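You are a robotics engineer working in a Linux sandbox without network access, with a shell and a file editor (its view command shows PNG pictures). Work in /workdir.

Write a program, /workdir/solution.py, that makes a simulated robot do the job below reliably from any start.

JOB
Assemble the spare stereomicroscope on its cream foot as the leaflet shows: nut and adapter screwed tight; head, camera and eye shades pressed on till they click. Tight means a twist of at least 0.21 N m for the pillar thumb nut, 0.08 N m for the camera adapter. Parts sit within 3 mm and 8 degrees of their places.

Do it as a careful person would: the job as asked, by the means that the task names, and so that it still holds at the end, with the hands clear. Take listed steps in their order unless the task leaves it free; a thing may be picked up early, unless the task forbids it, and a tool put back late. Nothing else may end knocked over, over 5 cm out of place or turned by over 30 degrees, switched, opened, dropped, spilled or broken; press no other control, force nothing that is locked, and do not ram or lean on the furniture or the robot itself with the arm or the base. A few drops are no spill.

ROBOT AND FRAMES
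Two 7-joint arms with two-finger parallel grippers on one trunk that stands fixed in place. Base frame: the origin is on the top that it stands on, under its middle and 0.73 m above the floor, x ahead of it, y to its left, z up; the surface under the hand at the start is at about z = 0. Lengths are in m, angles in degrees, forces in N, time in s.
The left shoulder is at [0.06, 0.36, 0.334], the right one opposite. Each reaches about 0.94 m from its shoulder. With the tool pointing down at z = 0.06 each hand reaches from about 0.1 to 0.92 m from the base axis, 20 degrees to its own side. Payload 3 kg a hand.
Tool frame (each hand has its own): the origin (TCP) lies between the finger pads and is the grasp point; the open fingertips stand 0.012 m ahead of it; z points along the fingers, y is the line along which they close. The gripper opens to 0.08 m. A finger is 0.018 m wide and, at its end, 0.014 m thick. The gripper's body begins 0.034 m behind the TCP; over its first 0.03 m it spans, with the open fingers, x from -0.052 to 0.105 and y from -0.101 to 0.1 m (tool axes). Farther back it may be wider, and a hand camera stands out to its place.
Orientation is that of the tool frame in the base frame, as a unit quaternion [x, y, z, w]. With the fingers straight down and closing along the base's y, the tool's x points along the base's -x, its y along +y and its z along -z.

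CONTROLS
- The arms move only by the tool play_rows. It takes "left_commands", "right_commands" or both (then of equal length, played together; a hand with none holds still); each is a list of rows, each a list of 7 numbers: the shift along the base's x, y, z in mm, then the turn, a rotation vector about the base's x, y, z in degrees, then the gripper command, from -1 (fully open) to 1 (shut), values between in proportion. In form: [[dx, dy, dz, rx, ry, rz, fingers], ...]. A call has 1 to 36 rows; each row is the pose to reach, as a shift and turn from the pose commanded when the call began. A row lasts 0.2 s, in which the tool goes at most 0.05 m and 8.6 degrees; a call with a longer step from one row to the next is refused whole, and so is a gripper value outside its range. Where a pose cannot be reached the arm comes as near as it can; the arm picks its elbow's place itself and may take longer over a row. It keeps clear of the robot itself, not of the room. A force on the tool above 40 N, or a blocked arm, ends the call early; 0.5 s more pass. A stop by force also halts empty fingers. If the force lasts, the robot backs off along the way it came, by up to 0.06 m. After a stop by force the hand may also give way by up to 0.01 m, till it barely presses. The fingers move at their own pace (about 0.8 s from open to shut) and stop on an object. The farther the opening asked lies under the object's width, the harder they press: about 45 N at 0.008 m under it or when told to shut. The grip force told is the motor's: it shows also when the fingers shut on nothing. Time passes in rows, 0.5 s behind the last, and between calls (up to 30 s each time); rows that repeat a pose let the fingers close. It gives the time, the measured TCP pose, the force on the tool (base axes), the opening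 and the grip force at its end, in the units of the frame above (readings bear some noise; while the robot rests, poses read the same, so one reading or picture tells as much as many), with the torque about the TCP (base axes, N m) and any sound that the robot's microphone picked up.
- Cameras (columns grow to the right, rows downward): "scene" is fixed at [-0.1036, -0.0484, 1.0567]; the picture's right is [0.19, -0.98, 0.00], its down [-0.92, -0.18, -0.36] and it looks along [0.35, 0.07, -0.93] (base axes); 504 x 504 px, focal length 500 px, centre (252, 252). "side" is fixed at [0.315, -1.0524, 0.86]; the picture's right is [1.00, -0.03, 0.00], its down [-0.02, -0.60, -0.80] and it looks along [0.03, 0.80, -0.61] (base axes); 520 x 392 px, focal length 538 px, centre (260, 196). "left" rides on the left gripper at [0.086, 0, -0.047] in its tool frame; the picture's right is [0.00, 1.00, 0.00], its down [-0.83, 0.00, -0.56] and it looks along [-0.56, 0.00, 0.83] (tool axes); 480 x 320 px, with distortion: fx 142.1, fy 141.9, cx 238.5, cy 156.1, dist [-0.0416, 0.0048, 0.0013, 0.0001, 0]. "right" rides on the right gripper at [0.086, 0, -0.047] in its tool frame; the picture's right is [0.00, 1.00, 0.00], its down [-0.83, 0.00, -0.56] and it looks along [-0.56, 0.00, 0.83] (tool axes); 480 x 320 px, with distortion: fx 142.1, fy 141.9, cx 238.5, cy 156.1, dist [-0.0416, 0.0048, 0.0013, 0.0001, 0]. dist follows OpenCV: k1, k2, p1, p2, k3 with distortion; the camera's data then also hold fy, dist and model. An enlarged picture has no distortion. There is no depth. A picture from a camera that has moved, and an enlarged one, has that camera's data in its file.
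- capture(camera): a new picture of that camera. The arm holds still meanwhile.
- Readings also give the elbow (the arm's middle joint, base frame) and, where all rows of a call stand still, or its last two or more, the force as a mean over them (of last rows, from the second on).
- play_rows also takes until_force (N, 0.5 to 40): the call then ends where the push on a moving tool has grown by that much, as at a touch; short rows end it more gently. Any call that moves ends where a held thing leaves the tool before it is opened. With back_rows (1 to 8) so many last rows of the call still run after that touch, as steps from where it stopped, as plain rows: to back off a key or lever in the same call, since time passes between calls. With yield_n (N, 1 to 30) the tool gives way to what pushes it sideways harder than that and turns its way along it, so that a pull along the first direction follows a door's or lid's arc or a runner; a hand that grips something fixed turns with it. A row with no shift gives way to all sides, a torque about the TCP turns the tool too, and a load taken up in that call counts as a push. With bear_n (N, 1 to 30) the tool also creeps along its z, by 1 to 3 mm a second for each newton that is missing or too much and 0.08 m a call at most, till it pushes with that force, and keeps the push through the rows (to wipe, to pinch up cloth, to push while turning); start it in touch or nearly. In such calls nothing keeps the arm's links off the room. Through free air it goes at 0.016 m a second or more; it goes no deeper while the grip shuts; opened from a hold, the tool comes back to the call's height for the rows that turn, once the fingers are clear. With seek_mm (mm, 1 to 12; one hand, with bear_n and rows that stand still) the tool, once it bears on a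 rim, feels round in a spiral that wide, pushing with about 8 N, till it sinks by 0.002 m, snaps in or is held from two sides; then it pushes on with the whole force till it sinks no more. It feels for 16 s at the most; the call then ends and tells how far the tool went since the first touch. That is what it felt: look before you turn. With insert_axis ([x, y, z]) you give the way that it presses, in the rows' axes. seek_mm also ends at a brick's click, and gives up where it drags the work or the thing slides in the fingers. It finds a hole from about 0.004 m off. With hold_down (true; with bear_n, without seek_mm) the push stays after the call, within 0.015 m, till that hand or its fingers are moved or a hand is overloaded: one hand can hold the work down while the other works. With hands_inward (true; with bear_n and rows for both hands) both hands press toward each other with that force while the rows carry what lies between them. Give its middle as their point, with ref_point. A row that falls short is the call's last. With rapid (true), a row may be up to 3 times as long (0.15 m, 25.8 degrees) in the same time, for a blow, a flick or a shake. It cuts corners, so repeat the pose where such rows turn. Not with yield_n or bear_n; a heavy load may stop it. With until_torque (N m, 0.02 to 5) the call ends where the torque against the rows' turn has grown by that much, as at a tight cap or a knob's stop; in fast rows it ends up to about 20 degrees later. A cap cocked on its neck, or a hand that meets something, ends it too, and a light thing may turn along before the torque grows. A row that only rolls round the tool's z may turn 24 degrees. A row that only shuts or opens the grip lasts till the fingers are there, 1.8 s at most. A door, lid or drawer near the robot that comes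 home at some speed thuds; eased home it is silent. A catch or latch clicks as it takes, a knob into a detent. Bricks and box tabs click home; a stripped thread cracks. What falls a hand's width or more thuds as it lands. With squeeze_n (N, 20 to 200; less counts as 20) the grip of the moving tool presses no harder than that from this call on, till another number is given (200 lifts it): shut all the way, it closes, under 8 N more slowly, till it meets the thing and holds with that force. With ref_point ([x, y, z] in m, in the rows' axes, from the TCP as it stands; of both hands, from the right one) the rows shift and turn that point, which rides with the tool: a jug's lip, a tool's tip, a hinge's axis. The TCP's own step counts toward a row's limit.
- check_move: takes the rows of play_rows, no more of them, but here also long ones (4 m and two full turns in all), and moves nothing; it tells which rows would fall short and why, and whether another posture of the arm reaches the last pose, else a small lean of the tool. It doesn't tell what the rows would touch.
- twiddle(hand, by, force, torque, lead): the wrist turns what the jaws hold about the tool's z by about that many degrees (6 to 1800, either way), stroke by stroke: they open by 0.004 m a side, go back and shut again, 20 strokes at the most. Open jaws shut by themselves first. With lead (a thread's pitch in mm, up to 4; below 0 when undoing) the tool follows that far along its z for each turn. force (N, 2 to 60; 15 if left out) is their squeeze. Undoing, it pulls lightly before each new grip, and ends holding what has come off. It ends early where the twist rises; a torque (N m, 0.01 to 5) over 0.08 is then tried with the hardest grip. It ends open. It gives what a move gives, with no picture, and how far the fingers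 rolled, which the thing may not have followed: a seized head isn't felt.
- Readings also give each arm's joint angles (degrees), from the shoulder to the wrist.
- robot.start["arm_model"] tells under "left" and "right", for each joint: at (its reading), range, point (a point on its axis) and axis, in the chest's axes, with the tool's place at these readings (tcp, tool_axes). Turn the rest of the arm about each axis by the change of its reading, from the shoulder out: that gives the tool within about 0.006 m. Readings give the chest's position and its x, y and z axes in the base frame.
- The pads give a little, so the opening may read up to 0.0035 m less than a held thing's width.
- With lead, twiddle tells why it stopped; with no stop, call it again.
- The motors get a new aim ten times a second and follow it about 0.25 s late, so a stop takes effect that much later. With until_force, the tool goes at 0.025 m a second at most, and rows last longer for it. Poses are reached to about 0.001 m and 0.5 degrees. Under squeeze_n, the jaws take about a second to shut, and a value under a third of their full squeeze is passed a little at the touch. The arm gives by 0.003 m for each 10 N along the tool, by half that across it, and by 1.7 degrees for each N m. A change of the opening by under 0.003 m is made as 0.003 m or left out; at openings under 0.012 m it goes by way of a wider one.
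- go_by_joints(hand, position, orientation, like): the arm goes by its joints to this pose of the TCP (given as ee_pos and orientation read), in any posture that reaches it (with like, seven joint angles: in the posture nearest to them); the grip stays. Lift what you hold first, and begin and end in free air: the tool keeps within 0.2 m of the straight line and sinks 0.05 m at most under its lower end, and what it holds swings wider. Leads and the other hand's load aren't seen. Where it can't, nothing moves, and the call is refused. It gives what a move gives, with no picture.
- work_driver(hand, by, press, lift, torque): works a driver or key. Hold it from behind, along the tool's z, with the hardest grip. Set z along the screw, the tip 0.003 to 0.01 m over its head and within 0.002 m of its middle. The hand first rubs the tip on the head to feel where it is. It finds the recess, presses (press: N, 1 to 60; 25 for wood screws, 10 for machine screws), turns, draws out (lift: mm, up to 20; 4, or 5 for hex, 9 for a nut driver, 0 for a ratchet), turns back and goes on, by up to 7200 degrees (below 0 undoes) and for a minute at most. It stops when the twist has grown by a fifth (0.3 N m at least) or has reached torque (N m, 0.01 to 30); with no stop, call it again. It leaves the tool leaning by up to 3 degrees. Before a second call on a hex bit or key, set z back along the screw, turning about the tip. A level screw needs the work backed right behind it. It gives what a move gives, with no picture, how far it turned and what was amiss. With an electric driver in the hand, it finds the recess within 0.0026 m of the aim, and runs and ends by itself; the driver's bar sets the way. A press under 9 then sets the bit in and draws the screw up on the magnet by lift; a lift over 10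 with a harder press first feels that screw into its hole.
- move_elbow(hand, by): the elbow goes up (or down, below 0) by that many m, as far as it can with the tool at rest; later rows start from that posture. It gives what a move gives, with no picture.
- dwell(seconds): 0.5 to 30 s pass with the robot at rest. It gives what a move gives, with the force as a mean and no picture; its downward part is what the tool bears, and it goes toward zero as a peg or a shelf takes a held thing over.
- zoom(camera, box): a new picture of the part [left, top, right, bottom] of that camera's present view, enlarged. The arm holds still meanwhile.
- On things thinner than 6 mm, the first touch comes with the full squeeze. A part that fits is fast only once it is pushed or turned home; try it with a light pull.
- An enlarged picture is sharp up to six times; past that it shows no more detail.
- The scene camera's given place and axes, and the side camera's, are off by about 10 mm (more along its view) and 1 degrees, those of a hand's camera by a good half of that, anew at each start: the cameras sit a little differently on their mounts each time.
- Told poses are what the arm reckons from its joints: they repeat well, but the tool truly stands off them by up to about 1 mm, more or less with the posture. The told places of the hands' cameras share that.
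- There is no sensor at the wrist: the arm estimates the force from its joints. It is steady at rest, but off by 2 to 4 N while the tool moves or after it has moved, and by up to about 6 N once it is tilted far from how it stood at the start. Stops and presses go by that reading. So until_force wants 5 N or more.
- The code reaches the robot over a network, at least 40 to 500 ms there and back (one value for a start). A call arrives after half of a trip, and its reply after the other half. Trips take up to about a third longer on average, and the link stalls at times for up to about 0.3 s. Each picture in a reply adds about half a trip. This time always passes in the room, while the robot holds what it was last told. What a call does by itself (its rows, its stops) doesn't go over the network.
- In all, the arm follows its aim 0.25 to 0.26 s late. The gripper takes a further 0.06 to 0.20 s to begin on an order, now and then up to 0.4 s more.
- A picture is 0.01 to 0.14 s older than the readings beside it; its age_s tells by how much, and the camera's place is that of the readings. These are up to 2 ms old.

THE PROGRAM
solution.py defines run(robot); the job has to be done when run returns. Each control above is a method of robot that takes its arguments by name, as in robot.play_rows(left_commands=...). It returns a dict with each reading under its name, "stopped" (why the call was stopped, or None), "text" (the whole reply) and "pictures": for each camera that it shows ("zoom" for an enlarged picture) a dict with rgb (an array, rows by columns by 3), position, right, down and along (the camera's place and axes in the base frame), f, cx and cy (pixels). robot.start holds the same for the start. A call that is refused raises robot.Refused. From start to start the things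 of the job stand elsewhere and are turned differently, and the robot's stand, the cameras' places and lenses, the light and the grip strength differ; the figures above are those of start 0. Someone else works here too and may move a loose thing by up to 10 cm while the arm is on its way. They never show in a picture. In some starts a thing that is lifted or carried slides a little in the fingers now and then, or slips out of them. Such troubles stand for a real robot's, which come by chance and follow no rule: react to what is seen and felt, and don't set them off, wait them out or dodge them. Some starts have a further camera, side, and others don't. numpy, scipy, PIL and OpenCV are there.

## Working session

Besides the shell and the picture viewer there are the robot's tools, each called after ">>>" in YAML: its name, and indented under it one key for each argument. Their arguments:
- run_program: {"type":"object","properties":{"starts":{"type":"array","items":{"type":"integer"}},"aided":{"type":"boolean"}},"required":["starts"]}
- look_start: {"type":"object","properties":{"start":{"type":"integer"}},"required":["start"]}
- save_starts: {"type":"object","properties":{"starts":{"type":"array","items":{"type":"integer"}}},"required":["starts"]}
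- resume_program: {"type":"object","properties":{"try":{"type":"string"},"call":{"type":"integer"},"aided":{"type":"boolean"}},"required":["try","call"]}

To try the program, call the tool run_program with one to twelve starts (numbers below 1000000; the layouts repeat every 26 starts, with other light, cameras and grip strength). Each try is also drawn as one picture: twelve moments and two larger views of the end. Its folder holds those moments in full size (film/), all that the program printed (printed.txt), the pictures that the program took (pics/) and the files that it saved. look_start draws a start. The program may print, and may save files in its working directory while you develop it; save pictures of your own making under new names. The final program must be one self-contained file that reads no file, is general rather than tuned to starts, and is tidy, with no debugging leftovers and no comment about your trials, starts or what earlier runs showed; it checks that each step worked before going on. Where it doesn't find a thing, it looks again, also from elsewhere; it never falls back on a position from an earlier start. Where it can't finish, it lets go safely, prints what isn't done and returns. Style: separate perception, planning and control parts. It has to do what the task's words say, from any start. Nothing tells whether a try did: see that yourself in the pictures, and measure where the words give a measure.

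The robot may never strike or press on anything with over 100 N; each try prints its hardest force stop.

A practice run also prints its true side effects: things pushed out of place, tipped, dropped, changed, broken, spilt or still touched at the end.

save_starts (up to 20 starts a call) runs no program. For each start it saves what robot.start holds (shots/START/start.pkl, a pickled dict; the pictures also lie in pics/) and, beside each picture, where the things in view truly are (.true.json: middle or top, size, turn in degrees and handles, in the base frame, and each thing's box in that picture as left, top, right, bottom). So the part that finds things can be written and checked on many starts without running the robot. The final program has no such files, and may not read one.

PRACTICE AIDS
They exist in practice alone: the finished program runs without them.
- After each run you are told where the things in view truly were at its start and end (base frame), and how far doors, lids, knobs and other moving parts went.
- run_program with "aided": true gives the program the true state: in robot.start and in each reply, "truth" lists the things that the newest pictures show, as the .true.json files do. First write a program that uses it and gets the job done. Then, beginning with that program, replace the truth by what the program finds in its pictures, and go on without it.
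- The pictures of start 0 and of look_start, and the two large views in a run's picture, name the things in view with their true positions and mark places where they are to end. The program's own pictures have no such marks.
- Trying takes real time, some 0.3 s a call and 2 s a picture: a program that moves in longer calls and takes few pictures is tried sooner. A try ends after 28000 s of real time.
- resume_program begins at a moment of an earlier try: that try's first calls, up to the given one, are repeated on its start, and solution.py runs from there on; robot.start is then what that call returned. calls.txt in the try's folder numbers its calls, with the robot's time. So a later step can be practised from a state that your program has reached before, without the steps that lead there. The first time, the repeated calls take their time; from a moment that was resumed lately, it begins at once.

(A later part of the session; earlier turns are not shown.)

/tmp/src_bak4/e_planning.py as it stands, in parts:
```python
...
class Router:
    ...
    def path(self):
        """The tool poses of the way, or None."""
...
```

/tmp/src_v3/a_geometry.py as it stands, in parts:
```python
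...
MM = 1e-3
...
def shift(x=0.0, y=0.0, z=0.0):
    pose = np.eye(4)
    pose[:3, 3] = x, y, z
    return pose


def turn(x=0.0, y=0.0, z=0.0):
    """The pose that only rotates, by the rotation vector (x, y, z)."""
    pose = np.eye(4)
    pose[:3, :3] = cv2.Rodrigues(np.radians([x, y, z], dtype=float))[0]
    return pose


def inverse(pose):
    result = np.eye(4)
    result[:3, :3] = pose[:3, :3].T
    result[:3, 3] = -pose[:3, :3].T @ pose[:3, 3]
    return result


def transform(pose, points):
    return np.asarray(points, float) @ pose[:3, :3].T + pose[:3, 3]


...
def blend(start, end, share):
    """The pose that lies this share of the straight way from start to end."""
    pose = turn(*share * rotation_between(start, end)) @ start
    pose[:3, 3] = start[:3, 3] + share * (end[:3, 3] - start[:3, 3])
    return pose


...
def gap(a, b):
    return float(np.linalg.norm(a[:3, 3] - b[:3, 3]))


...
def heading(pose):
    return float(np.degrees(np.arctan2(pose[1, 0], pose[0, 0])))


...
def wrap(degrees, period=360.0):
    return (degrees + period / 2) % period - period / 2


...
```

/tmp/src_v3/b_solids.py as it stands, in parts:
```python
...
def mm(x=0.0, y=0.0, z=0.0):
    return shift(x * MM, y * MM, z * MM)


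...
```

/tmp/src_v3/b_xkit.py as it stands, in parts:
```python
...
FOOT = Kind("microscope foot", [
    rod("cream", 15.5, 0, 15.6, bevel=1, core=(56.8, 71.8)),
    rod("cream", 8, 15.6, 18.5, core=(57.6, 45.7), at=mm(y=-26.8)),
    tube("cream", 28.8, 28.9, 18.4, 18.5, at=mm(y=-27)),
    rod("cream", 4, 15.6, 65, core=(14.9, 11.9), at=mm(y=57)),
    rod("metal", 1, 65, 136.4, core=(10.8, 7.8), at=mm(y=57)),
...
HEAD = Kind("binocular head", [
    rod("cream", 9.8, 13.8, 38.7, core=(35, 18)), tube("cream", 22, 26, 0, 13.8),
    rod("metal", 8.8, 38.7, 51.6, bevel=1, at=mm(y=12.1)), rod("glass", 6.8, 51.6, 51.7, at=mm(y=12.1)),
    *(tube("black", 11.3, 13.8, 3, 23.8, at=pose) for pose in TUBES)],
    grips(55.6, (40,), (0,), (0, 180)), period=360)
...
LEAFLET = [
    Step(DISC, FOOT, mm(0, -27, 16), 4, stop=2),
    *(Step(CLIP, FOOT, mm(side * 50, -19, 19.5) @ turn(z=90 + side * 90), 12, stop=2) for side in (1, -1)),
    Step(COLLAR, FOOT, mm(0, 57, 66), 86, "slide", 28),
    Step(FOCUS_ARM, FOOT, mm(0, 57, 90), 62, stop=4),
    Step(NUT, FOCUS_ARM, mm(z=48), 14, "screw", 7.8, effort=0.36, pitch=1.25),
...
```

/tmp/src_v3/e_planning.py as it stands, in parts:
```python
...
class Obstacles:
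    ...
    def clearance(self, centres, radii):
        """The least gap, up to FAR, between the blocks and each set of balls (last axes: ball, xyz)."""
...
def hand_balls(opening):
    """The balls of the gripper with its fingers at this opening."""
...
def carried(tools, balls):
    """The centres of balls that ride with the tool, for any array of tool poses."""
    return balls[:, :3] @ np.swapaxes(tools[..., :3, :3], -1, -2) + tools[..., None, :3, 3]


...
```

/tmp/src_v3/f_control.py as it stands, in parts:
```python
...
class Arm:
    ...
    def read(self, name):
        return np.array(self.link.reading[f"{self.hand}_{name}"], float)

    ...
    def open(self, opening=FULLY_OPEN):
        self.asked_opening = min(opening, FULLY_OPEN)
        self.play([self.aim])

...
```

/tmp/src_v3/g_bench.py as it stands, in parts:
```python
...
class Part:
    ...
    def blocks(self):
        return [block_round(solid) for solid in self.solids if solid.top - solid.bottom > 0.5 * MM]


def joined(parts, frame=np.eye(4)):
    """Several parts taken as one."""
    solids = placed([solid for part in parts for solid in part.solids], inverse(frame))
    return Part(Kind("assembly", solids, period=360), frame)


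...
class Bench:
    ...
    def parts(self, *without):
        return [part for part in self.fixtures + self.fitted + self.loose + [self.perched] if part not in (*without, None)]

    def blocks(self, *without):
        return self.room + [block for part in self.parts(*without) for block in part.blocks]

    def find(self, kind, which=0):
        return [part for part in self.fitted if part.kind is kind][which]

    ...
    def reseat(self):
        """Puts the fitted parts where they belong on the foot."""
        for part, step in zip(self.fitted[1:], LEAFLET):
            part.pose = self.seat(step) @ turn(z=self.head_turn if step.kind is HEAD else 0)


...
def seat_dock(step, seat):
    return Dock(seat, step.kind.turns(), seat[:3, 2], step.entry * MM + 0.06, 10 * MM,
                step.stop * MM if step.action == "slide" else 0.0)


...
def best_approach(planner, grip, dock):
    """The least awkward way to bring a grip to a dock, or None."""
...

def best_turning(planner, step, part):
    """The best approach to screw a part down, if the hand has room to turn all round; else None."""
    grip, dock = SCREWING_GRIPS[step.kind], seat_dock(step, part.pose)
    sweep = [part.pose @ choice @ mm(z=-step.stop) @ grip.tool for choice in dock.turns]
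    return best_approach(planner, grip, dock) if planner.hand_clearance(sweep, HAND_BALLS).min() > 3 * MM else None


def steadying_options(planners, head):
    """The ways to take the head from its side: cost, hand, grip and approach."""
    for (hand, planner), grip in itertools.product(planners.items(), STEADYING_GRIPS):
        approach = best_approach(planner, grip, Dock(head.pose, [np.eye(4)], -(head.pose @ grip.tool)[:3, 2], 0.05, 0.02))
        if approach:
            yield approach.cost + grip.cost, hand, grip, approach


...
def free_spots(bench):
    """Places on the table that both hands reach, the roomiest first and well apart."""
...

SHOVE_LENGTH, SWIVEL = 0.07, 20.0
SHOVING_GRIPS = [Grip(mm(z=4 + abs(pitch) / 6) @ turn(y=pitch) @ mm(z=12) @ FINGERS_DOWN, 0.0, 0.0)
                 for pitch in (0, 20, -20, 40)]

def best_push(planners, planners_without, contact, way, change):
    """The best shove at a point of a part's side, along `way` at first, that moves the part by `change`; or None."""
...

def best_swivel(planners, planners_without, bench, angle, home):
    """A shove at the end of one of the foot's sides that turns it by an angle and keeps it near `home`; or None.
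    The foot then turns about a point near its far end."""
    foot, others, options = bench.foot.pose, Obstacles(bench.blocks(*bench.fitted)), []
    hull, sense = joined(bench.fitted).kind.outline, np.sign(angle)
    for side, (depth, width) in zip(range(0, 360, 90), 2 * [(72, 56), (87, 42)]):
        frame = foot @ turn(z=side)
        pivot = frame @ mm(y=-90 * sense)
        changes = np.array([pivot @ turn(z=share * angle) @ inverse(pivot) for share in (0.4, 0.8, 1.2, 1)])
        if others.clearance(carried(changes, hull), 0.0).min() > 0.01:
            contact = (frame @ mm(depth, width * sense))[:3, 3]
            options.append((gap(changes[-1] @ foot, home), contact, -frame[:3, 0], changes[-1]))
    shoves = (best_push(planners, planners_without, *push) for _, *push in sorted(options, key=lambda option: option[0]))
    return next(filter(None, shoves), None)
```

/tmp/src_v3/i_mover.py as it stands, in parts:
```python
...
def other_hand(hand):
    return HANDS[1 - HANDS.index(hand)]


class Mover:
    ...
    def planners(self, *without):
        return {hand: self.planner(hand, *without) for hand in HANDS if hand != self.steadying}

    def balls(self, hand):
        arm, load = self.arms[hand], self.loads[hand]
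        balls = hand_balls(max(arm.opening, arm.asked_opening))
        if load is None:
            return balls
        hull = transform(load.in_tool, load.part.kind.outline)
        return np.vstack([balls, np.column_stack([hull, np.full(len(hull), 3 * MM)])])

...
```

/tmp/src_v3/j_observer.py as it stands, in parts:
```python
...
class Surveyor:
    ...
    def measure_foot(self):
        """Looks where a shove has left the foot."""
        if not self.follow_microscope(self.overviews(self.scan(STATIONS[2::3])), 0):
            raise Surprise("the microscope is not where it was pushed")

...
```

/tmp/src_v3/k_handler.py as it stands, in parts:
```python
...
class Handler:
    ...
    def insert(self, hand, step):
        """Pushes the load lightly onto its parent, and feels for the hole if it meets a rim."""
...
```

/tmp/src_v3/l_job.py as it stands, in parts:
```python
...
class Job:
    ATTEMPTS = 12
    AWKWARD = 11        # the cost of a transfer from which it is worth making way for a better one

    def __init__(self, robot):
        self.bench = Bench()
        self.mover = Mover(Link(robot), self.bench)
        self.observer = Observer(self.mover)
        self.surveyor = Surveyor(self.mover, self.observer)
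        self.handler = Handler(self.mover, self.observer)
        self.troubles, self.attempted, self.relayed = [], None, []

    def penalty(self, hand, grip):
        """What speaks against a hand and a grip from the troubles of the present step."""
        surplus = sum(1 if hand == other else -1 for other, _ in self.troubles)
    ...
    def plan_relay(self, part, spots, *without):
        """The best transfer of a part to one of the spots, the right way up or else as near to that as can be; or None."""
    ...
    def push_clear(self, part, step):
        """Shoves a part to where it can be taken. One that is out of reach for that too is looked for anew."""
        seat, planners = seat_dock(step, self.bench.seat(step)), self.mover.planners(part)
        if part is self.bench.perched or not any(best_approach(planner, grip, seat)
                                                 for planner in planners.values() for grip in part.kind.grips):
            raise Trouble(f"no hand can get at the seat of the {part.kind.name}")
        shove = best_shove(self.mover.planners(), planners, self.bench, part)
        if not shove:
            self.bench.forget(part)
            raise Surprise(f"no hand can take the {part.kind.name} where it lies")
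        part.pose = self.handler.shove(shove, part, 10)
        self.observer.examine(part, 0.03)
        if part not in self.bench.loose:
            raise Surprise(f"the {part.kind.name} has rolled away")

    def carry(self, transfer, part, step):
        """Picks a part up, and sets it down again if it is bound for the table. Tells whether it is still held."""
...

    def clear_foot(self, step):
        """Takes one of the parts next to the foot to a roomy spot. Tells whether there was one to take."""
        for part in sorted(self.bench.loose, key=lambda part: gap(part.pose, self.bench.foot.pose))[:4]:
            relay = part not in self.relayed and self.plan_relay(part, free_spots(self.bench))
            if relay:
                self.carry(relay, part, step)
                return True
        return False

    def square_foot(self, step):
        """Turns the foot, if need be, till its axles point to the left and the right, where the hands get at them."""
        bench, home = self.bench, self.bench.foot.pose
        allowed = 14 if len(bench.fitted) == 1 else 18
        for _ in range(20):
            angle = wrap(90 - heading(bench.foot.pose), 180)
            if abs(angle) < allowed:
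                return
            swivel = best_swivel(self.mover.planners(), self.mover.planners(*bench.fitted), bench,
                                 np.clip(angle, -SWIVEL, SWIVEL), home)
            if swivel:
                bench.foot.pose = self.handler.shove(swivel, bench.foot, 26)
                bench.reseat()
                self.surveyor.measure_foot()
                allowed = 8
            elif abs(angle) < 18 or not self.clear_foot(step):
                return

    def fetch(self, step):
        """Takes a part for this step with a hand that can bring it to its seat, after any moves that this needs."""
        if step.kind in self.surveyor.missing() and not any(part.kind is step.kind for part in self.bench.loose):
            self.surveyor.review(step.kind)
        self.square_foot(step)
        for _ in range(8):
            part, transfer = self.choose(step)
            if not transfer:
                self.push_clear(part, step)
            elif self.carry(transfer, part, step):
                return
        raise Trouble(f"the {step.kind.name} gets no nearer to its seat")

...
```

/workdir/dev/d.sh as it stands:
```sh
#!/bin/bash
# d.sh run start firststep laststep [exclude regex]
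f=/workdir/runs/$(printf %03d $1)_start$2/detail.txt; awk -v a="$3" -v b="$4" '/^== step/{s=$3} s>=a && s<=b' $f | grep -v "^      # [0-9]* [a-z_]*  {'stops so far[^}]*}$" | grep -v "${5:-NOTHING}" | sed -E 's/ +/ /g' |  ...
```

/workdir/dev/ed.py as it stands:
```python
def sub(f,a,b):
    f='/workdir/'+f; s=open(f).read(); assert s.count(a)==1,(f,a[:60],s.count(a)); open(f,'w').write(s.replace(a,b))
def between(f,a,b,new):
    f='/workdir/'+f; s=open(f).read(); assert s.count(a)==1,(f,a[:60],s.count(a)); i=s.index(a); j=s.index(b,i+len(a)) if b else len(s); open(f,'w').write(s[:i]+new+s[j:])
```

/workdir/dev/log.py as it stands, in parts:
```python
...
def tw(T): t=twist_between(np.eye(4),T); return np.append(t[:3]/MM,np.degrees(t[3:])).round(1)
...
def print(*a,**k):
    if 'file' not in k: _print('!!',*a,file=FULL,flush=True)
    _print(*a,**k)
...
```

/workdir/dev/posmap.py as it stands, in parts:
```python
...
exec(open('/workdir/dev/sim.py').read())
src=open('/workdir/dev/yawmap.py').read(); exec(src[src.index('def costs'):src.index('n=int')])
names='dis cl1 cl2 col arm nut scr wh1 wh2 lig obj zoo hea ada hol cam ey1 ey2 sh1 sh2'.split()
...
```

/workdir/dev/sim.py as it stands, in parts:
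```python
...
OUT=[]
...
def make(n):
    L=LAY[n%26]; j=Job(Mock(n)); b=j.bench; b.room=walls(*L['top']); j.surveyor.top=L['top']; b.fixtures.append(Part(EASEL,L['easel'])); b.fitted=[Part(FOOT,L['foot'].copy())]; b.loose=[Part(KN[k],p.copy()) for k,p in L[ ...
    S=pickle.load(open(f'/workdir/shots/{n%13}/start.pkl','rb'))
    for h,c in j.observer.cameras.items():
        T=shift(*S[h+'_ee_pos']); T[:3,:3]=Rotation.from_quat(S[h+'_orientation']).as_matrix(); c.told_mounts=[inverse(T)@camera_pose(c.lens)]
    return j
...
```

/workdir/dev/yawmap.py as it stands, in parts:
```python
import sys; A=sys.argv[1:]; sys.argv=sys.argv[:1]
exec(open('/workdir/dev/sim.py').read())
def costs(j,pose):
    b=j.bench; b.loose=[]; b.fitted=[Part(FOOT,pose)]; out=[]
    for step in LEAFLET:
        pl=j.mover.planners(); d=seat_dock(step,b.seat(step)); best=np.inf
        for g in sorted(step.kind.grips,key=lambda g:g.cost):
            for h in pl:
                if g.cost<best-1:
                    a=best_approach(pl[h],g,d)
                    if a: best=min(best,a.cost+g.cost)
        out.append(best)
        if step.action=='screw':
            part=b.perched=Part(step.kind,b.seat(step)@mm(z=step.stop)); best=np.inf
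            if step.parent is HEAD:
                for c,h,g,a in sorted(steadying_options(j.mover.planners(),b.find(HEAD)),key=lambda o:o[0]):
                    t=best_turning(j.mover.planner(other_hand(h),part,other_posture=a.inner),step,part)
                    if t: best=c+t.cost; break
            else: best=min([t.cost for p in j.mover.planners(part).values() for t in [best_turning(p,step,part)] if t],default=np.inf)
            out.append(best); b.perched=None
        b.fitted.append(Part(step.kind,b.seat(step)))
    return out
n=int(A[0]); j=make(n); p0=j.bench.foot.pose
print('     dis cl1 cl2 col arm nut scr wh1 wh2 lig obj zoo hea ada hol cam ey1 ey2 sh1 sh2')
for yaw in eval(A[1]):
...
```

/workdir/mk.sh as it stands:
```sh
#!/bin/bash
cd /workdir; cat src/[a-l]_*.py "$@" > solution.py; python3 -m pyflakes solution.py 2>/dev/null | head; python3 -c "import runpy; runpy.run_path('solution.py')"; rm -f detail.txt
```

```bash
cd /workdir; export OMP_NUM_THREADS=1 OPENBLAS_NUM_THREADS=1; python3 - <<'E'
import sys; sys.path.insert(0,'dev')
from ed import *
sub('src/g_bench.py','''SHOVE_LENGTH, SWIVEL = 0.07, 20.0
''','''SHOVE_LENGTH, SWIVEL = 0.07, 20.0
WORK_ZONE = ((0.338, -0.15), (0.39, 0.2))       # where the foot's middle lets the hands get at all the seats
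''')
between('src/g_bench.py','def best_swivel(',None,'''def misplacement(foot):
    """How many mm a pose of the foot lies outside the work zone. Each degree by which the axles do not point to the
    left and the right counts as two."""
    outside = np.linalg.norm(foot[:2, 3] - np.clip(foot[:2, 3], *WORK_ZONE))
    return np.hypot(outside / MM, 2 * wrap(90 - heading(foot), 180))


def foot_pushes(foot):
    """Pushes at the foot's sides: the point, the direction and how the foot moves. Pushed in the middle of a side it
    slides; pushed at a side's end it turns about a point near its far end."""
    angle = np.clip(wrap(90 - heading(foot), 180), -SWIVEL, SWIVEL)
    for side, (depth, width) in zip(range(0, 360, 90), 2 * [(72, 56), (87, 42)]):
        frame = foot @ turn(z=side)
        way, pivot = -frame[:3, 0], frame @ mm(y=-90 * np.sign(angle))
        yield (frame @ mm(depth, width * np.sign(angle)))[:3, 3], way, pivot @ turn(z=angle) @ inverse(pivot)
        for length in (0.025, 0.045):
            yield (frame @ mm(depth))[:3, 3], way, shift(*length * way)


def best_foot_shove(planners, planners_without, bench, home):
    """The shove that best sets the foot right without straying far from `home`, or None."""
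    foot, others, options = bench.foot.pose, Obstacles(bench.blocks(*bench.fitted)), []
    hull = joined(bench.fitted, foot).kind.outline
    for contact, way, change in foot_pushes(foot):
        goal = change @ foot
        swept = carried(np.array([blend(foot, goal, share) for share in (0.4, 0.8, 1, 1.2)]), hull)
        if misplacement(goal) < misplacement(foot) - 6 and others.clearance(swept, 0.0).min() > 0.01:
            options.append((misplacement(goal) + 0.3 * gap(goal, home) / MM, contact, way, change))
    shoves = (best_push(planners, planners_without, *push) for _, *push in sorted(options, key=lambda option: option[0]))
    return next(filter(None, shoves), None)


''')
between('src/l_job.py','    def square_foot(self, step):','    def fetch(self','''    def arrange_foot(self, step):
        """Pushes the foot, if need be, till it stands square in the work zone."""
        bench, home = self.bench, self.bench.foot.pose
        allowed = 28 if len(bench.fitted) == 1 else 36
        for _ in range(20):
            if misplacement(bench.foot.pose) < allowed:
                return
            shove = best_foot_shove(self.mover.planners(), self.mover.planners(*bench.fitted), bench, home)
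            if shove:
                bench.foot.pose = self.handler.shove(shove, bench.foot, 26)
                bench.reseat()
                self.surveyor.measure_foot()
                allowed = 16
            elif misplacement(bench.foot.pose) < 36 or not self.clear_foot(step):
                return

''')
sub('src/l_job.py','self.square_foot(step)','self.arrange_foot(step)')
E
sed -n 70,200p dev/log.py | cut -c1-250; tail -c 300 src/g_bench.py; head -5 src/h_eyes.py
```

```text
def loose(s,r,*a): say('loose',len(s.bench.loose),[(p.kind.name,*(p.centre[:2]*1000).round().astype(int).tolist()) for p in s.bench.loose if not a or p.pose[2,2]<.9],'missing',[k.name for k in s.missing()],'top',s.top.ravel(),'easel',[tw(p.pose)[[0,1
wrap_method(Surveyor,'explore',after=loose); wrap_method(Surveyor,'update',after=loose)
wrap_method(HandCamera,'zoom',before=lambda s,b: np.linalg.norm(s.arm.force)>9 and say('  FORCE',s.arm.hand,s.arm.force,s.arm.posture.round()))
wrap_method(Mover,'route',after=lambda s,r,h,q: (not r or np.abs(s.arms[h].posture-q).max()>6) and say('  ROUTE',h,r,s.arms[h].posture.round(),q.round()))
wrap_method(Handler,'shove',before=lambda s,v,p,f: say('  SHOVE',p.kind.name,v.hand,round(v.approach.cost,1),tw(v.path[0]@FINGERS_DOWN),(v.path[-1][:3,3]*1000).round(),v.approach.posture.round()))
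def loadlog(s,r,h):
    load=s.mover.loads[h]; arm=s.mover.arms[h]; k=load.part.kind; c=transform(arm.pose@load.in_tool,k.centre); LOG[-1]['items'][k.name]=s.cameras[h].tool_in(type('V',(),dict(pose=LOG[-1]['pose'])))@load.in_tool
    T=[t for t in (TRUTH[0] or []) if k.name in t.get('name','')]; err=''
    if T: err=min(((np.array(t['centre'])-c)@arm.pose[:3,:3]*1000 for t in T),key=np.linalg.norm).round(1)
    say('  LOAD',len(LOG)-1,k.name,tw(load.in_tool@inverse(load.as_gripped)),'truth-est',err)
wrap_method(Observer,'find_load',after=loadlog); TRUTH=[None]
_id=identify; EXAMS=[]
def identify(views,kind,spot,reach):
    p=_id(views,kind,spot,reach); say('  EXAM',kind.name,[v.id for v in views],*(['NONE',spot] if p is None else ['up',p[2,:3].round(2),(transform(p,kind.centre)*1000).round()]))
    for v in views if p is not None else (): LOG[v.id]['items'][kind.name]=p
    EXAMS.append(dict(kind=kind.name,ids=[v.id for v in views],covers=[[(s.paint,s.profile/MM,s.core/MM,s.at) for s in v.cover] for v in views],spot=spot,pose=p)); pickle.dump(EXAMS,open('exams.pkl','wb'))
    return p
def run(robot):
    j=JOB[0]=Job(robot); t=time.process_time()
    try: j.run()
    except Exception: print(traceback.format_exc()[-1500:])
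    finally:
        pickle.dump(LOG,open('log.pkl','wb')); b=j.bench
        pickle.dump(dict(fitted=[(p.kind.name,p.pose) for p in b.fitted],loose=[(p.kind.name,p.pose) for p in b.loose],fixtures=[(p.kind.name,p.pose) for p in b.fixtures],top=j.surveyor.top,cor={h:c.correction for h,c in j.observer.cameras.items()}),
        print('calls',NC[0],'t',j.mover.link.reading['t'],'cpu',round(time.process_time()-t))
rance(swept, 0.0).min() > 0.01:
            options.append((misplacement(goal) + 0.3 * gap(goal, home) / MM, contact, way, change))
    shoves = (best_push(planners, planners_without, *push) for _, *push in sorted(options, key=lambda option: option[0]))
    return next(filter(None, shoves), None)


# ======================================================================================
# Perception: the hand cameras
# ======================================================================================

PALM = rod("robot", 1, -100, -34, core=(29, 100))
```

```bash
cd /workdir; export OMP_NUM_THREADS=1 OPENBLAS_NUM_THREADS=1; cat > dev/t_mv.py <<'E'
import sys; A=sys.argv[1:]; sys.argv=sys.argv[:1]
exec(open('/workdir/dev/sim.py').read())
rng=np.random.default_rng(int(A[0]))
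src=open('/workdir/dev/yawmap.py').read(); exec(src[src.index('def costs'):src.index('n=int')])
for n in eval(A[1]):
    j=make(n); b=j.bench; p0=b.foot.pose
    if len(A)<3:
      for k in range(500):
        a=rng.uniform(0,2*np.pi); d=rng.uniform(.05,.1); P=shift(d*np.cos(a),d*np.sin(a))@p0@turn(z=rng.uniform(-25,25))
        if misplacement(P@turn(z=wrap(90-heading(P),180)))>28 and Obstacles(b.blocks(b.foot)).clearance(transform(P,FOOT.outline),0.).min()>.002: b.foot.pose=P; break
      else: print(n,'no room'); continue
    OUT.clear(); t=time.time(); s=tw(b.foot.pose)[[0,1,5]]
    try: j.arrange_foot(LEAFLET[0])
    except Trouble as e: OUT.append(str(e))
    e=b.foot.pose; c=np.array(costs(make(n),e))
    print(n,s,'->',tw(e)[[0,1,5]],'mis %.0f'%misplacement(e),' '.join(OUT),'worst %.0f'%c.max(),round(time.time()-t),'s',flush=True)
E
./mk.sh dev/log.py; (timeout 500 python3 dev/t_mv.py 1 "[4,10,20,0,14,11]" x > /tmp/a.txt 2>&1 & timeout 500 python3 dev/t_mv.py 1 "[0,1,2,3,4,5,6,7,8,9,10,11,12,14,20]" > /tmp/b.txt 2>&1; wait); cat /tmp/a.txt /tmp/b.txt | cut -c1-220
```

```text
4 [270.2 -23.   97.3] -> [281.7 -22.3  90. ] mis 56 eye sL0r focusL0r pillaR8r stageR0r camerR4r zoom L1r stageL2r focusR5r SHOVEl9 worst 3 31 s
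10 [294.7 -71.9 -89.3] -> [339.7 -71.3 -89.3] mis 1 stageL1r focusL1r SHOVEr0 worst 3 4 s
20 [333.6 202.  159.3] -> [349.8 195.4  90. ] mis 0 SHOVEr1 binocL3r SHOVEl0 SHOVEl1 SHOVEr3 worst 3 16 s
0 [370.   78.1 -73.7] -> [373.6  52.8 -90. ] mis 0 SHOVEr1 worst 3 3 s
14 [317.  203.7  88.3] -> [317.  203.7  88.3] mis 22  worst 3 3 s
11 [326.8 -59.8 -93.1] -> [326.8 -59.8 -93.1] mis 13  worst 3 2 s
0 [294.5  73.6 -61. ] -> [338.2  84.9 -90. ] mis 0 SHOVEr0 SHOVEr0 worst 3 4 s
1 [298.9 -66.  -78.1] -> [341.9 -59.  -90. ] mis 0 stop L9r SHOVEl1 SHOVEl1 worst 3 5 s
2 [403.2 240.2 -74.6] -> [403.2 240.2 -74.6] mis 52 focusL2r stop R2r stageL2r stageR2r focusL1r stageR10r binocL0r focusL2r worst 3 42 s
3 [ 286.1  135.2 -101.7] -> [348.5 124.2 -90. ] mis 0 SHOVEr2 SHOVEr0 worst 3 5 s
4 [214.9  27.9  73.2] -> [218.8  54.   90. ] mis 119 stageR1r SHOVEr0 focusR11r stageR1r stop R1r focusR0r zoom L1r worst 8 43 s
5 [ 240.7   43.9 -100.7] -> [345.9  25.6 -90. ] mis 0 camerR6r SHOVEr1 SHOVEr0 SHOVEr1 worst 3 12 s
6 [ 285.7  122.5 -119.2] -> [329.5 111.1 -90. ] mis 8 SHOVEr0 SHOVEr0 worst 3 6 s
7 [ 307.3  193.3 -105.1] -> [330.7 190.2 -90. ] mis 7 SHOVEr1 worst 3 10 s
8 [ 305.9  -49.9 -114.1] -> [313.5 -19.5 -94.1] mis 26 stop L11r SHOVEl1 worst 3 10 s
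9 [303.9 -85.1 -92.8] -> [303.9 -85.1 -92.8] mis 35  worst 3 3 s
10 [259.5 -32.4 -82.3] -> [316.2 -25.5 -90. ] mis 22 stageL2r stageR3r SHOVEr0 SHOVEr0 worst 4 7 s
11 [253.5 -70.1 -91. ] -> [298.5 -70.8 -91. ] mis 40 eyepiL0r SHOVEl0 camerL8r zoom R2r lightL1r eyepiR0r worst 3 13 s
12 [291.5 139.9 -90.1] -> [316.5 139.9 -90.1] mis 22 SHOVEr0 worst 3 6 s
14 [278.2 152.9  98.8] -> [323.8 146.   90. ] mis 14 binocL0r eyepiR2r SHOVEl4 SHOVEl0 worst 4 8 s
20 [347.3 266.7 161.4] -> [320.5 207.   90. ] mis 19 SHOVEl1 SHOVEl1 SHOVEr1 SHOVEl4 SHOVEr0 worst 3 9 s
```

```bash
cd /workdir; export OMP_NUM_THREADS=1 OPENBLAS_NUM_THREADS=1; cat > dev/t_x.py <<'E'
import sys; A=sys.argv[1:]; sys.argv=sys.argv[:1]
exec(open('/workdir/dev/sim.py').read())
src=open('/workdir/dev/yawmap.py').read(); exec(src[src.index('def costs'):src.index('n=int')])
names='dis cl1 cl2 col arm nut scr wh1 wh2 lig obj zoo hea ada hol cam ey1 ey2 sh1 sh2'.split()
yaw=int(A[0]); XS=np.arange(.24,.325,.01)
print('yaw',yaw,*['%8.2f'%x for x in XS])
for y,n in ((-.1,9),(-.05,11),(-.02,4),(.03,1),(.1,0)):
    j=make(n); row=[]
    for x in XS:
        c=np.array(costs(j,shift(x,y)@turn(z=yaw))); k=c.argmax()
        row.append('%8s'%(('%.0f'%c[k] if c[k]<99 else 'X%d'%np.isinf(c).sum())+names[k]))
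    print('%6.2f'%y,*row,flush=True)
E
(python3 dev/t_x.py -88 > /tmp/a.txt 2>&1 & python3 dev/t_x.py 97 > /tmp/b.txt 2>&1; wait); cat /tmp/a.txt /tmp/b.txt; grep -n "STEADYING_GRIPS" -A6 src/b_xkit.py
```

```text
yaw -88     0.24     0.25     0.26     0.27     0.28     0.29     0.30     0.31     0.32
 -0.10     7hol     6hol     6hol     5hol     4hol     4hol     3hol     3col     3col
 -0.05    X1hol    X1hol    X1hol    X1hol    X1hol     8hol     4hol     4hol     4hol
 -0.02    X1hol    X1hol    X1hol    X1hol    X1hol    X1hol    X1hol     7hol     4hol
  0.03    X1hol    10hol     7hol     8hol     7hol     6hol     5hol     3hol     3col
  0.10     6hol     5hol     5hol     4hol     3hol     3col     3col     3col     3col
yaw 97     0.24     0.25     0.26     0.27     0.28     0.29     0.30     0.31     0.32
 -0.10     5hol     4ada     4ada     4ada     4ada     4ada     4ada     4ada     4ada
 -0.05     5hol     5wh1     5wh1     4wh1     4wh1     4wh1     4ada     4ada     4ada
 -0.02     6wh1     6wh1     5wh1     5wh1     4wh1     4wh1     4wh1     4wh1     3ada
  0.03     6wh1     5wh1     5wh1     5wh1     4wh1     4wh1     4wh1     4wh1     3ada
  0.10    X1wh1    X1wh1     8wh1     7wh1     5wh1     5wh1     4wh1     4wh1     4ada
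204:STEADYING_GRIPS = [grip for side in (1, -1) for pitch in (-90, -80, -70, -60)
205-                   for grip in grips(58, (25,), (pitch,), (90 + side * 90,), (side * 38, 0), cost=pitch / 10 + 4.5)]
206-
207-
```

```bash
cd /workdir; export OMP_NUM_THREADS=1 OPENBLAS_NUM_THREADS=1; sed -n 1,22p src/a_geometry.py; python3 - <<'E'
import sys; sys.path.insert(0,'dev')
from ed import *
sub('src/g_bench.py','''def best_turning(planner, step, part):''','''def seat_costs(planners, step, seat):
    """The costs of the ways to bring a step's part to its seat."""
    for grip, planner in itertools.product(step.kind.grips, planners.values()):
        approach = best_approach(planner, grip, seat_dock(step, seat))
        if approach:
            yield approach.cost + grip.cost


def best_turning(planner, step, part):''')
between('src/g_bench.py','def best_foot_shove(',None,'''def room_beside(parts, foot, change):
    """How near the foot comes to some parts when it is pushed, even if it goes a little too far."""
    poses = np.array([blend(foot.pose, change @ foot.pose, share) for share in (0.4, 0.8, 1, 1.2)])
    return Obstacles([block for part in parts for block in part.blocks]).clearance(carried(poses, foot.kind.outline), 0.0).min()


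def best_foot_shove(planners, planners_without, bench, home):
    """The shove that best sets the foot right without straying far from `home`, or None."""
    foot, options = joined(bench.fitted, bench.foot.pose), []
    for contact, way, change in foot_pushes(foot.pose):
        goal = change @ foot.pose
        if misplacement(goal) < misplacement(foot.pose) - 6 and room_beside(bench.parts(*bench.fitted), foot, change) > 0.01:
            options.append((misplacement(goal) + 0.3 * gap(goal, home) / MM, contact, way, change))
    shoves = (best_push(planners, planners_without, *push) for _, *push in sorted(options, key=lambda option: option[0]))
    return next(filter(None, shoves), None)


''')
sub('src/l_job.py','''        seat, planners = seat_dock(step, self.bench.seat(step)), self.mover.planners(part)
        if part is self.bench.perched or not any(best_approach(planner, grip, seat)
                                                 for planner in planners.values() for grip in part.kind.grips):
''','''        planners = self.mover.planners(part)
        if part is self.bench.perched or not list(seat_costs(planners, step, self.bench.seat(step))):
''')
between('src/l_job.py','    def clear_foot(self, step):','    def fetch(self','''    def workable(self):
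        """Rehearses the steps to come with the foot as it stands. Tells whether the hands can do them with ease."""
        mover = self.mover.without_loose_parts()
        bench = mover.bench

        def screwing_costs(step, part):
            helpers = [(0, planner) for planner in mover.planners().values()] if step.parent is not HEAD else (
                (cost, mover.planner(other_hand(hand), other_posture=approach.inner))
                for cost, hand, _, approach in steadying_options(mover.planners(), bench.find(HEAD)))
            return (cost + turning.cost for cost, planner in helpers if (turning := best_turning(planner, step, part)))

        for step in LEAFLET[len(bench.fitted) - 1:]:
            seat = bench.seat(step)
            needs = [seat_costs(mover.planners(), step, seat)]
            if step.action == "screw":
                needs.append(screwing_costs(step, Part(step.kind, seat @ mm(z=step.stop))))
            if not all(any(cost < self.EASY for cost in costs) for costs in needs):
                return False
            bench.fitted.append(Part(step.kind, seat))
        return abs(wrap(90 - heading(bench.foot.pose), 180)) < 15

    def plan_foot(self, mover, home):
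        return best_foot_shove(mover.planners(), mover.planners(*mover.bench.fitted), mover.bench, home)

    def clear_foot(self, step, home):
        """Takes away a part that hinders the foot's next shove. Tells whether there was one to take."""
        shove, foot = self.plan_foot(self.mover.without_loose_parts(), home), joined(self.bench.fitted, self.bench.foot.pose)
        if not shove:
            return False
        fingers = carried(np.array(shove.path), hand_balls(0.0))
        room = {part: min(room_beside([part], foot, shove.change), Obstacles(part.blocks).clearance(fingers, 0.02).min())
                for part in self.bench.loose}
        spots = [spot for spot in free_spots(self.bench) if gap(shift(*spot), shove.change @ foot.pose) > 0.2]
        for part in sorted(room, key=room.get):
            relay = spots and room[part] < 0.02 and self.relayed.count(part) < 2 and self.plan_relay(part, spots)
            if relay:
                self.carry(relay, part, step)
                return True
        return False

    def arrange_foot(self, step):
        """Pushes the foot till it stands square in the work zone, unless the hands can do all the work where it is."""
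        bench, home = self.bench, self.bench.foot.pose
        if misplacement(home) > self.tolerated and not self.workable():
            for _ in range(20):
                shove = self.plan_foot(self.mover, home)
                if shove:
                    bench.foot.pose = self.handler.shove(shove, bench.foot, 26)
                    bench.reseat()
                    self.surveyor.measure_foot()
                if misplacement(bench.foot.pose) < 16 or not shove and (self.workable() or not self.clear_foot(step, home)):
                    break
        self.tolerated = misplacement(bench.foot.pose) + 10

''')
sub('src/l_job.py','''    AWKWARD = 11        # the cost of a transfer from which it is worth making way for a better one
''','''    EASY = 6.5          # the cost up to which the work at a seat leaves the arms room to spare
    AWKWARD = 11        # the cost of a transfer from which it is worth making way for a better one
''')
sub('src/l_job.py','''        self.troubles, self.attempted, self.relayed = [], None, []

''','''        self.troubles, self.attempted, self.relayed = [], None, []
        self.tolerated = 16     # the foot's misplacement up to which it is left as it stands

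''')
sub('src/i_mover.py','''    def balls(self, hand):''','''    def without_loose_parts(self):
        """A mover to plan with, on a copy of the bench that is cleared of its loose parts."""
        mover = copy(self)
        mover.bench = replace(self.bench, fitted=list(self.bench.fitted), loose=[], perched=None)
        return mover

    def balls(self, hand):''')
E
```

```text
"""Assembles the stereomicroscope on its foot, in the leaflet's order.

Perception fits solid models of the parts to the hand cameras' pictures. Planning chooses hands, grips and routes
among what was found. Control plays them, and checks each step by look, feel and sound before the job goes on.
"""
import copy
import itertools
from collections import Counter
from contextlib import suppress
from dataclasses import dataclass, field, replace
from functools import cache, cached_property

import cv2
import numpy as np
from scipy.optimize import least_squares
from scipy.spatial import ConvexHull
from scipy.spatial.transform import Rotation

MM = 1e-3
HANDS = ("left", "right")
```

```bash
cd /workdir; export OMP_NUM_THREADS=1 OPENBLAS_NUM_THREADS=1; python3 - <<'E'
import sys; sys.path.insert(0,'dev')
from ed import *
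sub('src/i_mover.py','mover = copy(self)','mover = copy.copy(self)')
sub('src/l_job.py','''        return abs(wrap(90 - heading(bench.foot.pose), 180)) < 15
''','''        return True
''')
sub('src/l_job.py','''        """Rehearses the steps to come with the foot as it stands. Tells whether the hands can do them with ease."""
        mover = self.mover.without_loose_parts()
''','''        """Rehearses the steps to come with the foot as it stands. Tells whether the hands can do them with ease."""
        if abs(wrap(90 - heading(self.bench.foot.pose), 180)) > 15:
            return False
        mover = self.mover.without_loose_parts()
''')
E
./mk.sh dev/log.py; awk 'length>124{print FILENAME": "FNR}' src/*.py; (timeout 500 python3 dev/t_mv.py 1 "[4,10,20,0,14,11]" x > /tmp/a.txt 2>&1; timeout 400 python3 dev/t_mv.py 2 "[1,1,4,4,8,8,10,10,11,11,2,2]" >> /tmp/a.txt 2>&1) & (timeout 500 python3 dev/t_mv.py 1 "[0,1,2,3,4,5,6,7,8,9,10,11,12,14,20]" > /tmp/b.txt 2>&1); wait; cat /tmp/a.txt /tmp/b.txt | cut -c1-220
```

```text
src/g_bench.py: 363
src/g_bench.py: 371
src/l_job.py: 160
4 [270.2 -23.   97.3] -> [270.2 -23.   97.3] mis 69  worst 5 7 s
10 [294.7 -71.9 -89.3] -> [294.7 -71.9 -89.3] mis 43  worst 4 5 s
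20 [333.6 202.  159.3] -> [349.8 195.4  90. ] mis 0 SHOVEr1 binocL3r SHOVEl0 SHOVEl1 SHOVEr3 worst 3 16 s
0 [370.   78.1 -73.7] -> [373.6  52.8 -90. ] mis 0 SHOVEr1 worst 3 3 s
14 [317.  203.7  88.3] -> [317.  203.7  88.3] mis 22  worst 3 5 s
11 [326.8 -59.8 -93.1] -> [326.8 -59.8 -93.1] mis 13  worst 3 2 s
1 [283.3 -25.  -75.6] -> [283.3 -25.  -75.6] mis 62  worst 3 6 s
1 [298.4 -26.7 -71.3] -> [350.9 -14.  -90. ] mis 0 stop L9r SHOVEl1 SHOVEl2 worst 3 7 s
4 [182.6  12.8 103. ] -> [182.6  12.8 103. ] mis 158 focusR6r worst inf 32 s
4 [306.  -88.8 107. ] -> [ 345.4 -127.9   90. ] mis 0 SHOVEr0 camerR5r SHOVEr0 worst 4 6 s
8 [286.5  74.9 -86.1] -> [286.5  74.9 -86.1] mis 52  worst 3 5 s
8 [ 262.4    5.6 -104.4] -> [ 262.4    5.6 -104.4] mis 81  worst 4 6 s
10 [ 244.9  -79.3 -106.9] -> [316.3 -94.5 -90. ] mis 22 SHOVEl2 stageL4r SHOVEr2 SHOVEr0 SHOVEl0 worst 3 11 s
10 [ 246.  -113.9  -68.8] -> [300.  -98.7 -88.8] mis 38 SHOVEl1 SHOVEl0 worst 3 8 s
11 [ 245.1  -93.9 -114.9] -> [ 282.9 -102.2  -90. ] mis 55 SHOVEl4 SHOVEl1 worst 4 8 s
11 [244.8  -4.8 -87.8] -> [334.7  -1.3 -87.8] mis 5 lightR2r eyepiL2r SHOVEl2 SHOVEr0 worst 3 14 s
2 [ 341.9  237.5 -107. ] -> [338.  211.2 -90. ] mis 11 focusL2r stop R9r SHOVEr1 worst 4 35 s
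2 [297.1  87.2 -66.5] -> [327.5  94.5 -86.5] mis 13 SHOVEr0 worst 3 5 s
0 [294.5  73.6 -61. ] -> [338.2  84.9 -90. ] mis 0 SHOVEr0 SHOVEr0 worst 3 4 s
1 [298.9 -66.  -78.1] -> [298.9 -66.  -78.1] mis 46  worst 3 5 s
2 [403.2 240.2 -74.6] -> [403.2 240.2 -74.6] mis 52  worst 3 4 s
3 [ 286.1  135.2 -101.7] -> [ 286.1  135.2 -101.7] mis 57  worst 4 22 s
4 [214.9  27.9  73.2] -> [218.8  54.   90. ] mis 119 zoom L1r stageR1r SHOVEl0 worst 8 18 s
5 [ 240.7   43.9 -100.7] -> [345.9  25.6 -90. ] mis 0 camerR6r SHOVEr1 SHOVEr0 SHOVEr1 worst 3 15 s
6 [ 285.7  122.5 -119.2] -> [329.5 111.1 -90. ] mis 8 SHOVEr0 SHOVEr0 worst 3 5 s
7 [ 307.3  193.3 -105.1] -> [330.7 190.2 -90. ] mis 7 SHOVEr1 worst 3 11 s
8 [ 305.9  -49.9 -114.1] -> [336.2 -57.5 -94.1] mis 8 zoom L0r binocL0r SHOVEr0 worst 3 11 s
9 [303.9 -85.1 -92.8] -> [303.9 -85.1 -92.8] mis 35  worst 3 4 s
10 [259.5 -32.4 -82.3] -> [341.2 -25.5 -90. ] mis 0 stageL2r stageR4r SHOVEr0 SHOVEr0 SHOVEr0 worst 3 18 s
11 [253.5 -70.1 -91. ] -> [343.5 -71.6 -91. ] mis 2 eyepiL1r SHOVEl0 SHOVEl0 worst 3 12 s
12 [291.5 139.9 -90.1] -> [291.5 139.9 -90.1] mis 47  worst 4 11 s
14 [278.2 152.9  98.8] -> [323.8 146.   90. ] mis 14 binocL0r eyepiR2r SHOVEl4 SHOVEl0 worst 4 12 s
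20 [347.3 266.7 161.4] -> [320.5 207.   90. ] mis 19 SHOVEl1 SHOVEl1 SHOVEr1 SHOVEl4 SHOVEr0 worst 3 10 s
```

```bash
cd /workdir; export OMP_NUM_THREADS=1 OPENBLAS_NUM_THREADS=1; python3 - <<'E'
import sys; sys.path.insert(0,'dev')
from ed import *
sub('src/g_bench.py','''    return Obstacles([block for part in parts for block in part.blocks]).clearance(carried(poses, foot.kind.outline), 0.0).min()
''','''    obstacles = Obstacles([block for part in parts for block in part.blocks])
    return obstacles.clearance(carried(poses, foot.kind.outline), 0.0).min()
''')
sub('src/g_bench.py','''    foot, options = joined(bench.fitted, bench.foot.pose), []
''','''    foot, others, options = joined(bench.fitted, bench.foot.pose), bench.parts(*bench.fitted), []
''')
sub('src/g_bench.py','room_beside(bench.parts(*bench.fitted), foot, change) > 0.01','room_beside(others, foot, change) > 0.01')
sub('src/l_job.py','''        shove, foot = self.plan_foot(self.mover.without_loose_parts(), home), joined(self.bench.fitted, self.bench.foot.pose)
        if not shove:
            return False
        fingers = carried(np.array(shove.path), hand_balls(0.0))
''','''        shove = self.plan_foot(self.mover.without_loose_parts(), home)
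        if not shove:
            return False
        foot, fingers = joined(self.bench.fitted, self.bench.foot.pose), carried(np.array(shove.path), hand_balls(0.0))
''')
E
./mk.sh dev/log.py; awk 'length>124{print FILENAME": "FNR}' src/*.py; python3 -c "import solution"
```

```text
(no output)
```

>>> run_program:
  starts: [21]
  aided: true

```text
start 21: the program ran to its end; ended at 1676 s after 829 calls; force stops 0; side effects: none; picture: runs/067_start21/film.png
truly, at the start (base frame, m): microscope foot middle [0.34, -0.06, 0.076], turned -90.0 degrees; stage disc middle [0.188, 0.367, 0.005], turned 108.0 degrees; stage clip middle [0.271, 0.188, 0.009], turned 11.0 degrees; stage clip middle [0.205, 0.268, 0.009], turned -27.0 degrees; stop collar middle [0.384, 0.197, 0.012], turned -133.0 degrees; focus arm middle [0.435, 0.326, 0.024], turned 17.0 degrees; blue focus wheel middle [0.28, 0.076, 0.01], turned 64.0 degrees; blue focus wheel middle [0.125, 0.056, 0.01], turned 103.0 degrees; yellow-banded light ring middle [0.137, -0.053, 0.018], turned -50.0 degrees; zoom objective middle [0.235, -0.23, 0.044], turned -87.0 degrees; ribbed zoom ring middle [0.152, -0.469, 0.01], turned 87.0 degrees; eyepiece middle [0.483, -0.349, 0.025], turned -52.0 degrees; eyepiece middle [0.361, -0.493, 0.025], turned -128.0 degrees; pillar thumb nut middle [0.341, 0.094, 0.01], turned -175.0 degrees; binocular head middle [0.348, -0.223, 0.035], turned -48.0 degrees; camera adapter middle [0.154, -0.261, 0.015], turned -151.0 degrees
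truly, at the end (base frame, m): microscope foot middle [0.349, -0.055, 0.076], turned -90.0 degrees; stage disc middle [0.322, -0.055, 0.021], turned -59.0 degrees; stage clip middle [0.33, -0.092, 0.029], turned 89.0 degrees; stage clip middle [0.33, -0.019, 0.029], turned -91.0 degrees; stop collar middle [0.406, -0.056, 0.078], turned -90.0 degrees; focus arm middle [0.358, -0.055, 0.114], turned -91.0 degrees; blue focus wheel middle [0.406, -0.088, 0.116], turned -1.0 degrees; blue focus wheel middle [0.407, -0.024, 0.116], turned -1.0 degrees; yellow-banded light ring middle [0.322, -0.054, 0.12], turned 64.0 degrees; zoom objective middle [0.322, -0.055, 0.138], turned -42.0 degrees; ribbed zoom ring middle [0.322, -0.055, 0.158], turned -138.0 degrees; eyepiece middle [0.288, -0.025, 0.236], turned 9.0 degrees; eyepiece middle [0.288, -0.085, 0.236], turned -71.0 degrees; pillar thumb nut middle [0.406, -0.056, 0.147], turned 72.0 degrees; binocular head middle [0.315, -0.055, 0.203], turned -90.0 degrees; camera adapter middle [0.335, -0.055, 0.229], turned -164.0 degrees
camera adapter: the left arm was held up: stopped in row 1 (left hand): the arm was blocked (hand on the robot's body); the commanded pose is now the measured one
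The microscope is assembled.
calls 829 t 1676.0 cpu 123
```

```bash
cd /workdir; W=200 dev/d.sh 67 21 0 0 | head -50; echo ....; grep -n -B12 -A14 "held up" runs/067_start21/detail.txt | cut -c1-220
```

```text
 miss 5 0.6
 miss 6 0.9
cal right True [ 0.2 2. 2.3 -0.2 0.4 0.4] [339.1 -60.8 0.1 -0. -0. -90.3]
 miss 5 0.4
 miss 6 0.5
cal left True [-5.8 0.6 2.7 0.3 -0.3 0.4] [341.2 -59.5 0.1 -0. -0. -89.9]
loose 18 [('zoom ring', 149, -469), ('stage disc', 187, 367), ('eye shade', 368, -362), ('stage clip', 271, 189), ('zoom objective', 232, -230), ('focus wheel', 126, 56), ('stage clip', 206, 268), ('b
== step 0 stage disc call 94 t 132.1 foot [341.2 -59.5 -89.9] head 0.0
 pick right [187. 367. 4.] up 1.00 grip [ 7. 0. 18.2 0. 52. 0. ] cost 8.1 1.4 3.1 [63. 56. 9. 71. 48. 70. 59.] [ 83. 7. -19. 157. -103. 44. -19.]
 v22 find_loose stage disc [-0.3 -0.5 -0.1 -0. 0. 0. ] 1.0 
 v22 bears_out stage disc [ 0. -0. -0.2 -0. 0. 0. ] 1.0 col 0.98
 v23 find_loose stage disc [ 0. 0. -0.1 0. 0. 0. ] 0.53 
 v23 bears_out stage disc [ 0.2 0.9 -0. 0. -0. 0. ] 0.94 col 0.96
 feel 106 8 free [-0.3 -0.1 -0.2 -0.2 -0.2 0.1] [ 0.6 -1.2 0.3]
 closed 107 54.4 29.9
 ROUTE right True [ 77. 7. -13. 158. -103. 45. -19.] [ 83. 7. -19. 157. -103. 44. -19.]
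 v24 find_load stage disc [-0.7 0.5 -0.2 -0. -0.4 -0. ] 0.8 
 v24 find_load stage disc [-1.9 0.4 -0.1 -0.1 2.4 -0. ] 0.8 
 v24 find_load stage disc [ 0.4 0.4 0.8 -0.1 -5.5 -0. ] 0.82 
 v24 find_load stage disc [ 2.1 0.4 2.2 -0.1 -11.8 -0.1] 0.78 
 LOAD 24 stage disc [-0.7 0.5 -0.2 -0. -0.4 -0. ] truth-est [ 0.8 -1.3 -1.4]
 v25 find_assembly assembly [ 1.1 -1. 0.1 0. -0. -0.1] 0.65 
 v25 find_assembly assembly [ 1.1 -1. 0.1 0. 0. -0.3] 0.67 
 v25 find_fitted microscope foot [-0.1 -0. 0.3 0. 0. -0.4] 0.73 
 v26 find_load stage disc [ 0.2 0.1 0.1 -0. 0.1 -0. ] 0.88 
 v26 find_load stage disc [-0.5 0.5 -0.1 -0.1 -0.4 -0. ] 0.9 
 v26 find_load stage disc [-0.7 0.5 -0.2 -0.1 0.2 -0. ] 0.92 
 v26 find_load stage disc [ 2.5 0.5 1.7 -0.1 -11.1 -0. ] 0.8 
 LOAD 26 stage disc [-0.7 0.5 -0.2 -0.1 0.2 -0. ] truth-est [ 0.6 -0.9 -1.1]
 v27 find_fitted microscope foot [ 0. -0.1 0.7 -0. 0.1 0.1] 0.7 
 feel 121 7 HALT [-0.1 0.1 -0.8 0.1 0. -0. ] [0.8 0.6 2.8]
 feel 122 7 HALT [ 0.2 0.1 -0.8 0.2 0.1 -0.1] [0.4 1. 2.8]
 v28 find_fitted microscope foot [-0.4 0. -0.4 0.1 -0. 0.2] 0.59 
 v28 find_on_seat stage disc [-0.1 -0.3 -1.5 0. -0. 0. ] 1.0 
 v28 bears_out stage disc [-0. 0. -0. 0. 0. -0.] 1.0 col 0.98
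 ON SEAT stage disc [-0.1 0.2 -1.5 0. -0. 0. ]
....
410-    feel 515 22.0 HALT [ 0.1  0.6  1.   0.1 -0.2  0.3] [ 1.1 -0.1 -1. ]
411-      # 516 play_rows  {'heard': 'snap'}
412-    feel 516 26.0 HALT [ 0.2  0.1  0.   0.2 -0.1 -0.2] [-0.6 -3.  -3.2]
413-== step 12 camera adapter call 518 t 1055.3 foot [341.5 -58.9 -89.8] head 0.0
414-  pick left [ 150. -261.   14.] up -0.00 grip [ -2.8   0.   23.8   0.  -45.    0. ] cost 7.7 4.9 0.5 [ 69.  32.   4. 111.  62.  50.  51.] [  48.    7.   -5.  117.   38.   85. -135.]
415-    v111 find_loose camera adapter [ 4.6  0.2 -0.   0.  -0.   2.4] 0.38 
416-    v111 bears_out camera adapter [ 0. -0. -0.  0. -0. -0.] 0.37 col 0.89
417-    v112 find_loose camera adapter [ 0.2  0.5  0.   0.  -0.   1. ] 0.41 
418-    v112 bears_out camera adapter [-0. -0. -0.  0. -0.  0.] 0.38 col 0.89
419-    feel 526 8 free [ 0.7  0.4 -0.2  0.4 -0.3  0.1] [-1.2 -0.6  0.5]
420-    closed 527 28.8 30.0
421-      # 528 play_rows stopped in row 1 (left hand): the arm was blocked (hand on the robot's body); the commanded pose is now the measured one {'the left wrist leant on something, up to 40 N': '', 'hardest press of b
422:!! camera adapter: the left arm was held up: stopped in row 1 (left hand): the arm was blocked (hand on the robot's body); the commanded pose is now the measured one
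423-      # 529 play_rows  {'the left wrist leant on something, up to 4 N': '', 'hardest press of base, trunk or arm so far': '33 N'}
424-      # 530 play_rows  {'the left wrist leant on something, up to 4 N': '', 'hardest press of base, trunk or arm so far': '33 N'}
425-      # 531 go_by_joints  {'hardest press of base, trunk or arm so far': '33 N'}
426-      # 532 play_rows  {'hardest press of base, trunk or arm so far': '33 N'}
427-      # 533 go_by_joints  {'hardest press of base, trunk or arm so far': '33 N'}
428-      # 534 play_rows  {'hardest press of base, trunk or arm so far': '33 N'}
429-      # 535 go_by_joints  {'hardest press of base, trunk or arm so far': '33 N'}
430-      # 536 play_rows  {'hardest press of base, trunk or arm so far': '33 N'}
431-      # 537 go_by_joints  {'hardest press of base, trunk or arm so far': '33 N'}
432-      # 544 play_rows  {'hardest press of base, trunk or arm so far': '33 N'}
433-      # 545 go_by_joints  {'hardest press of base, trunk or arm so far': '33 N'}
434-      # 548 play_rows  {'hardest press of base, trunk or arm so far': '33 N'}
435-      # 549 go_by_joints  {'hardest press of base, trunk or arm so far': '33 N'}
436-      # 550 play_rows  {'hardest press of base, trunk or arm so far': '33 N'}
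```

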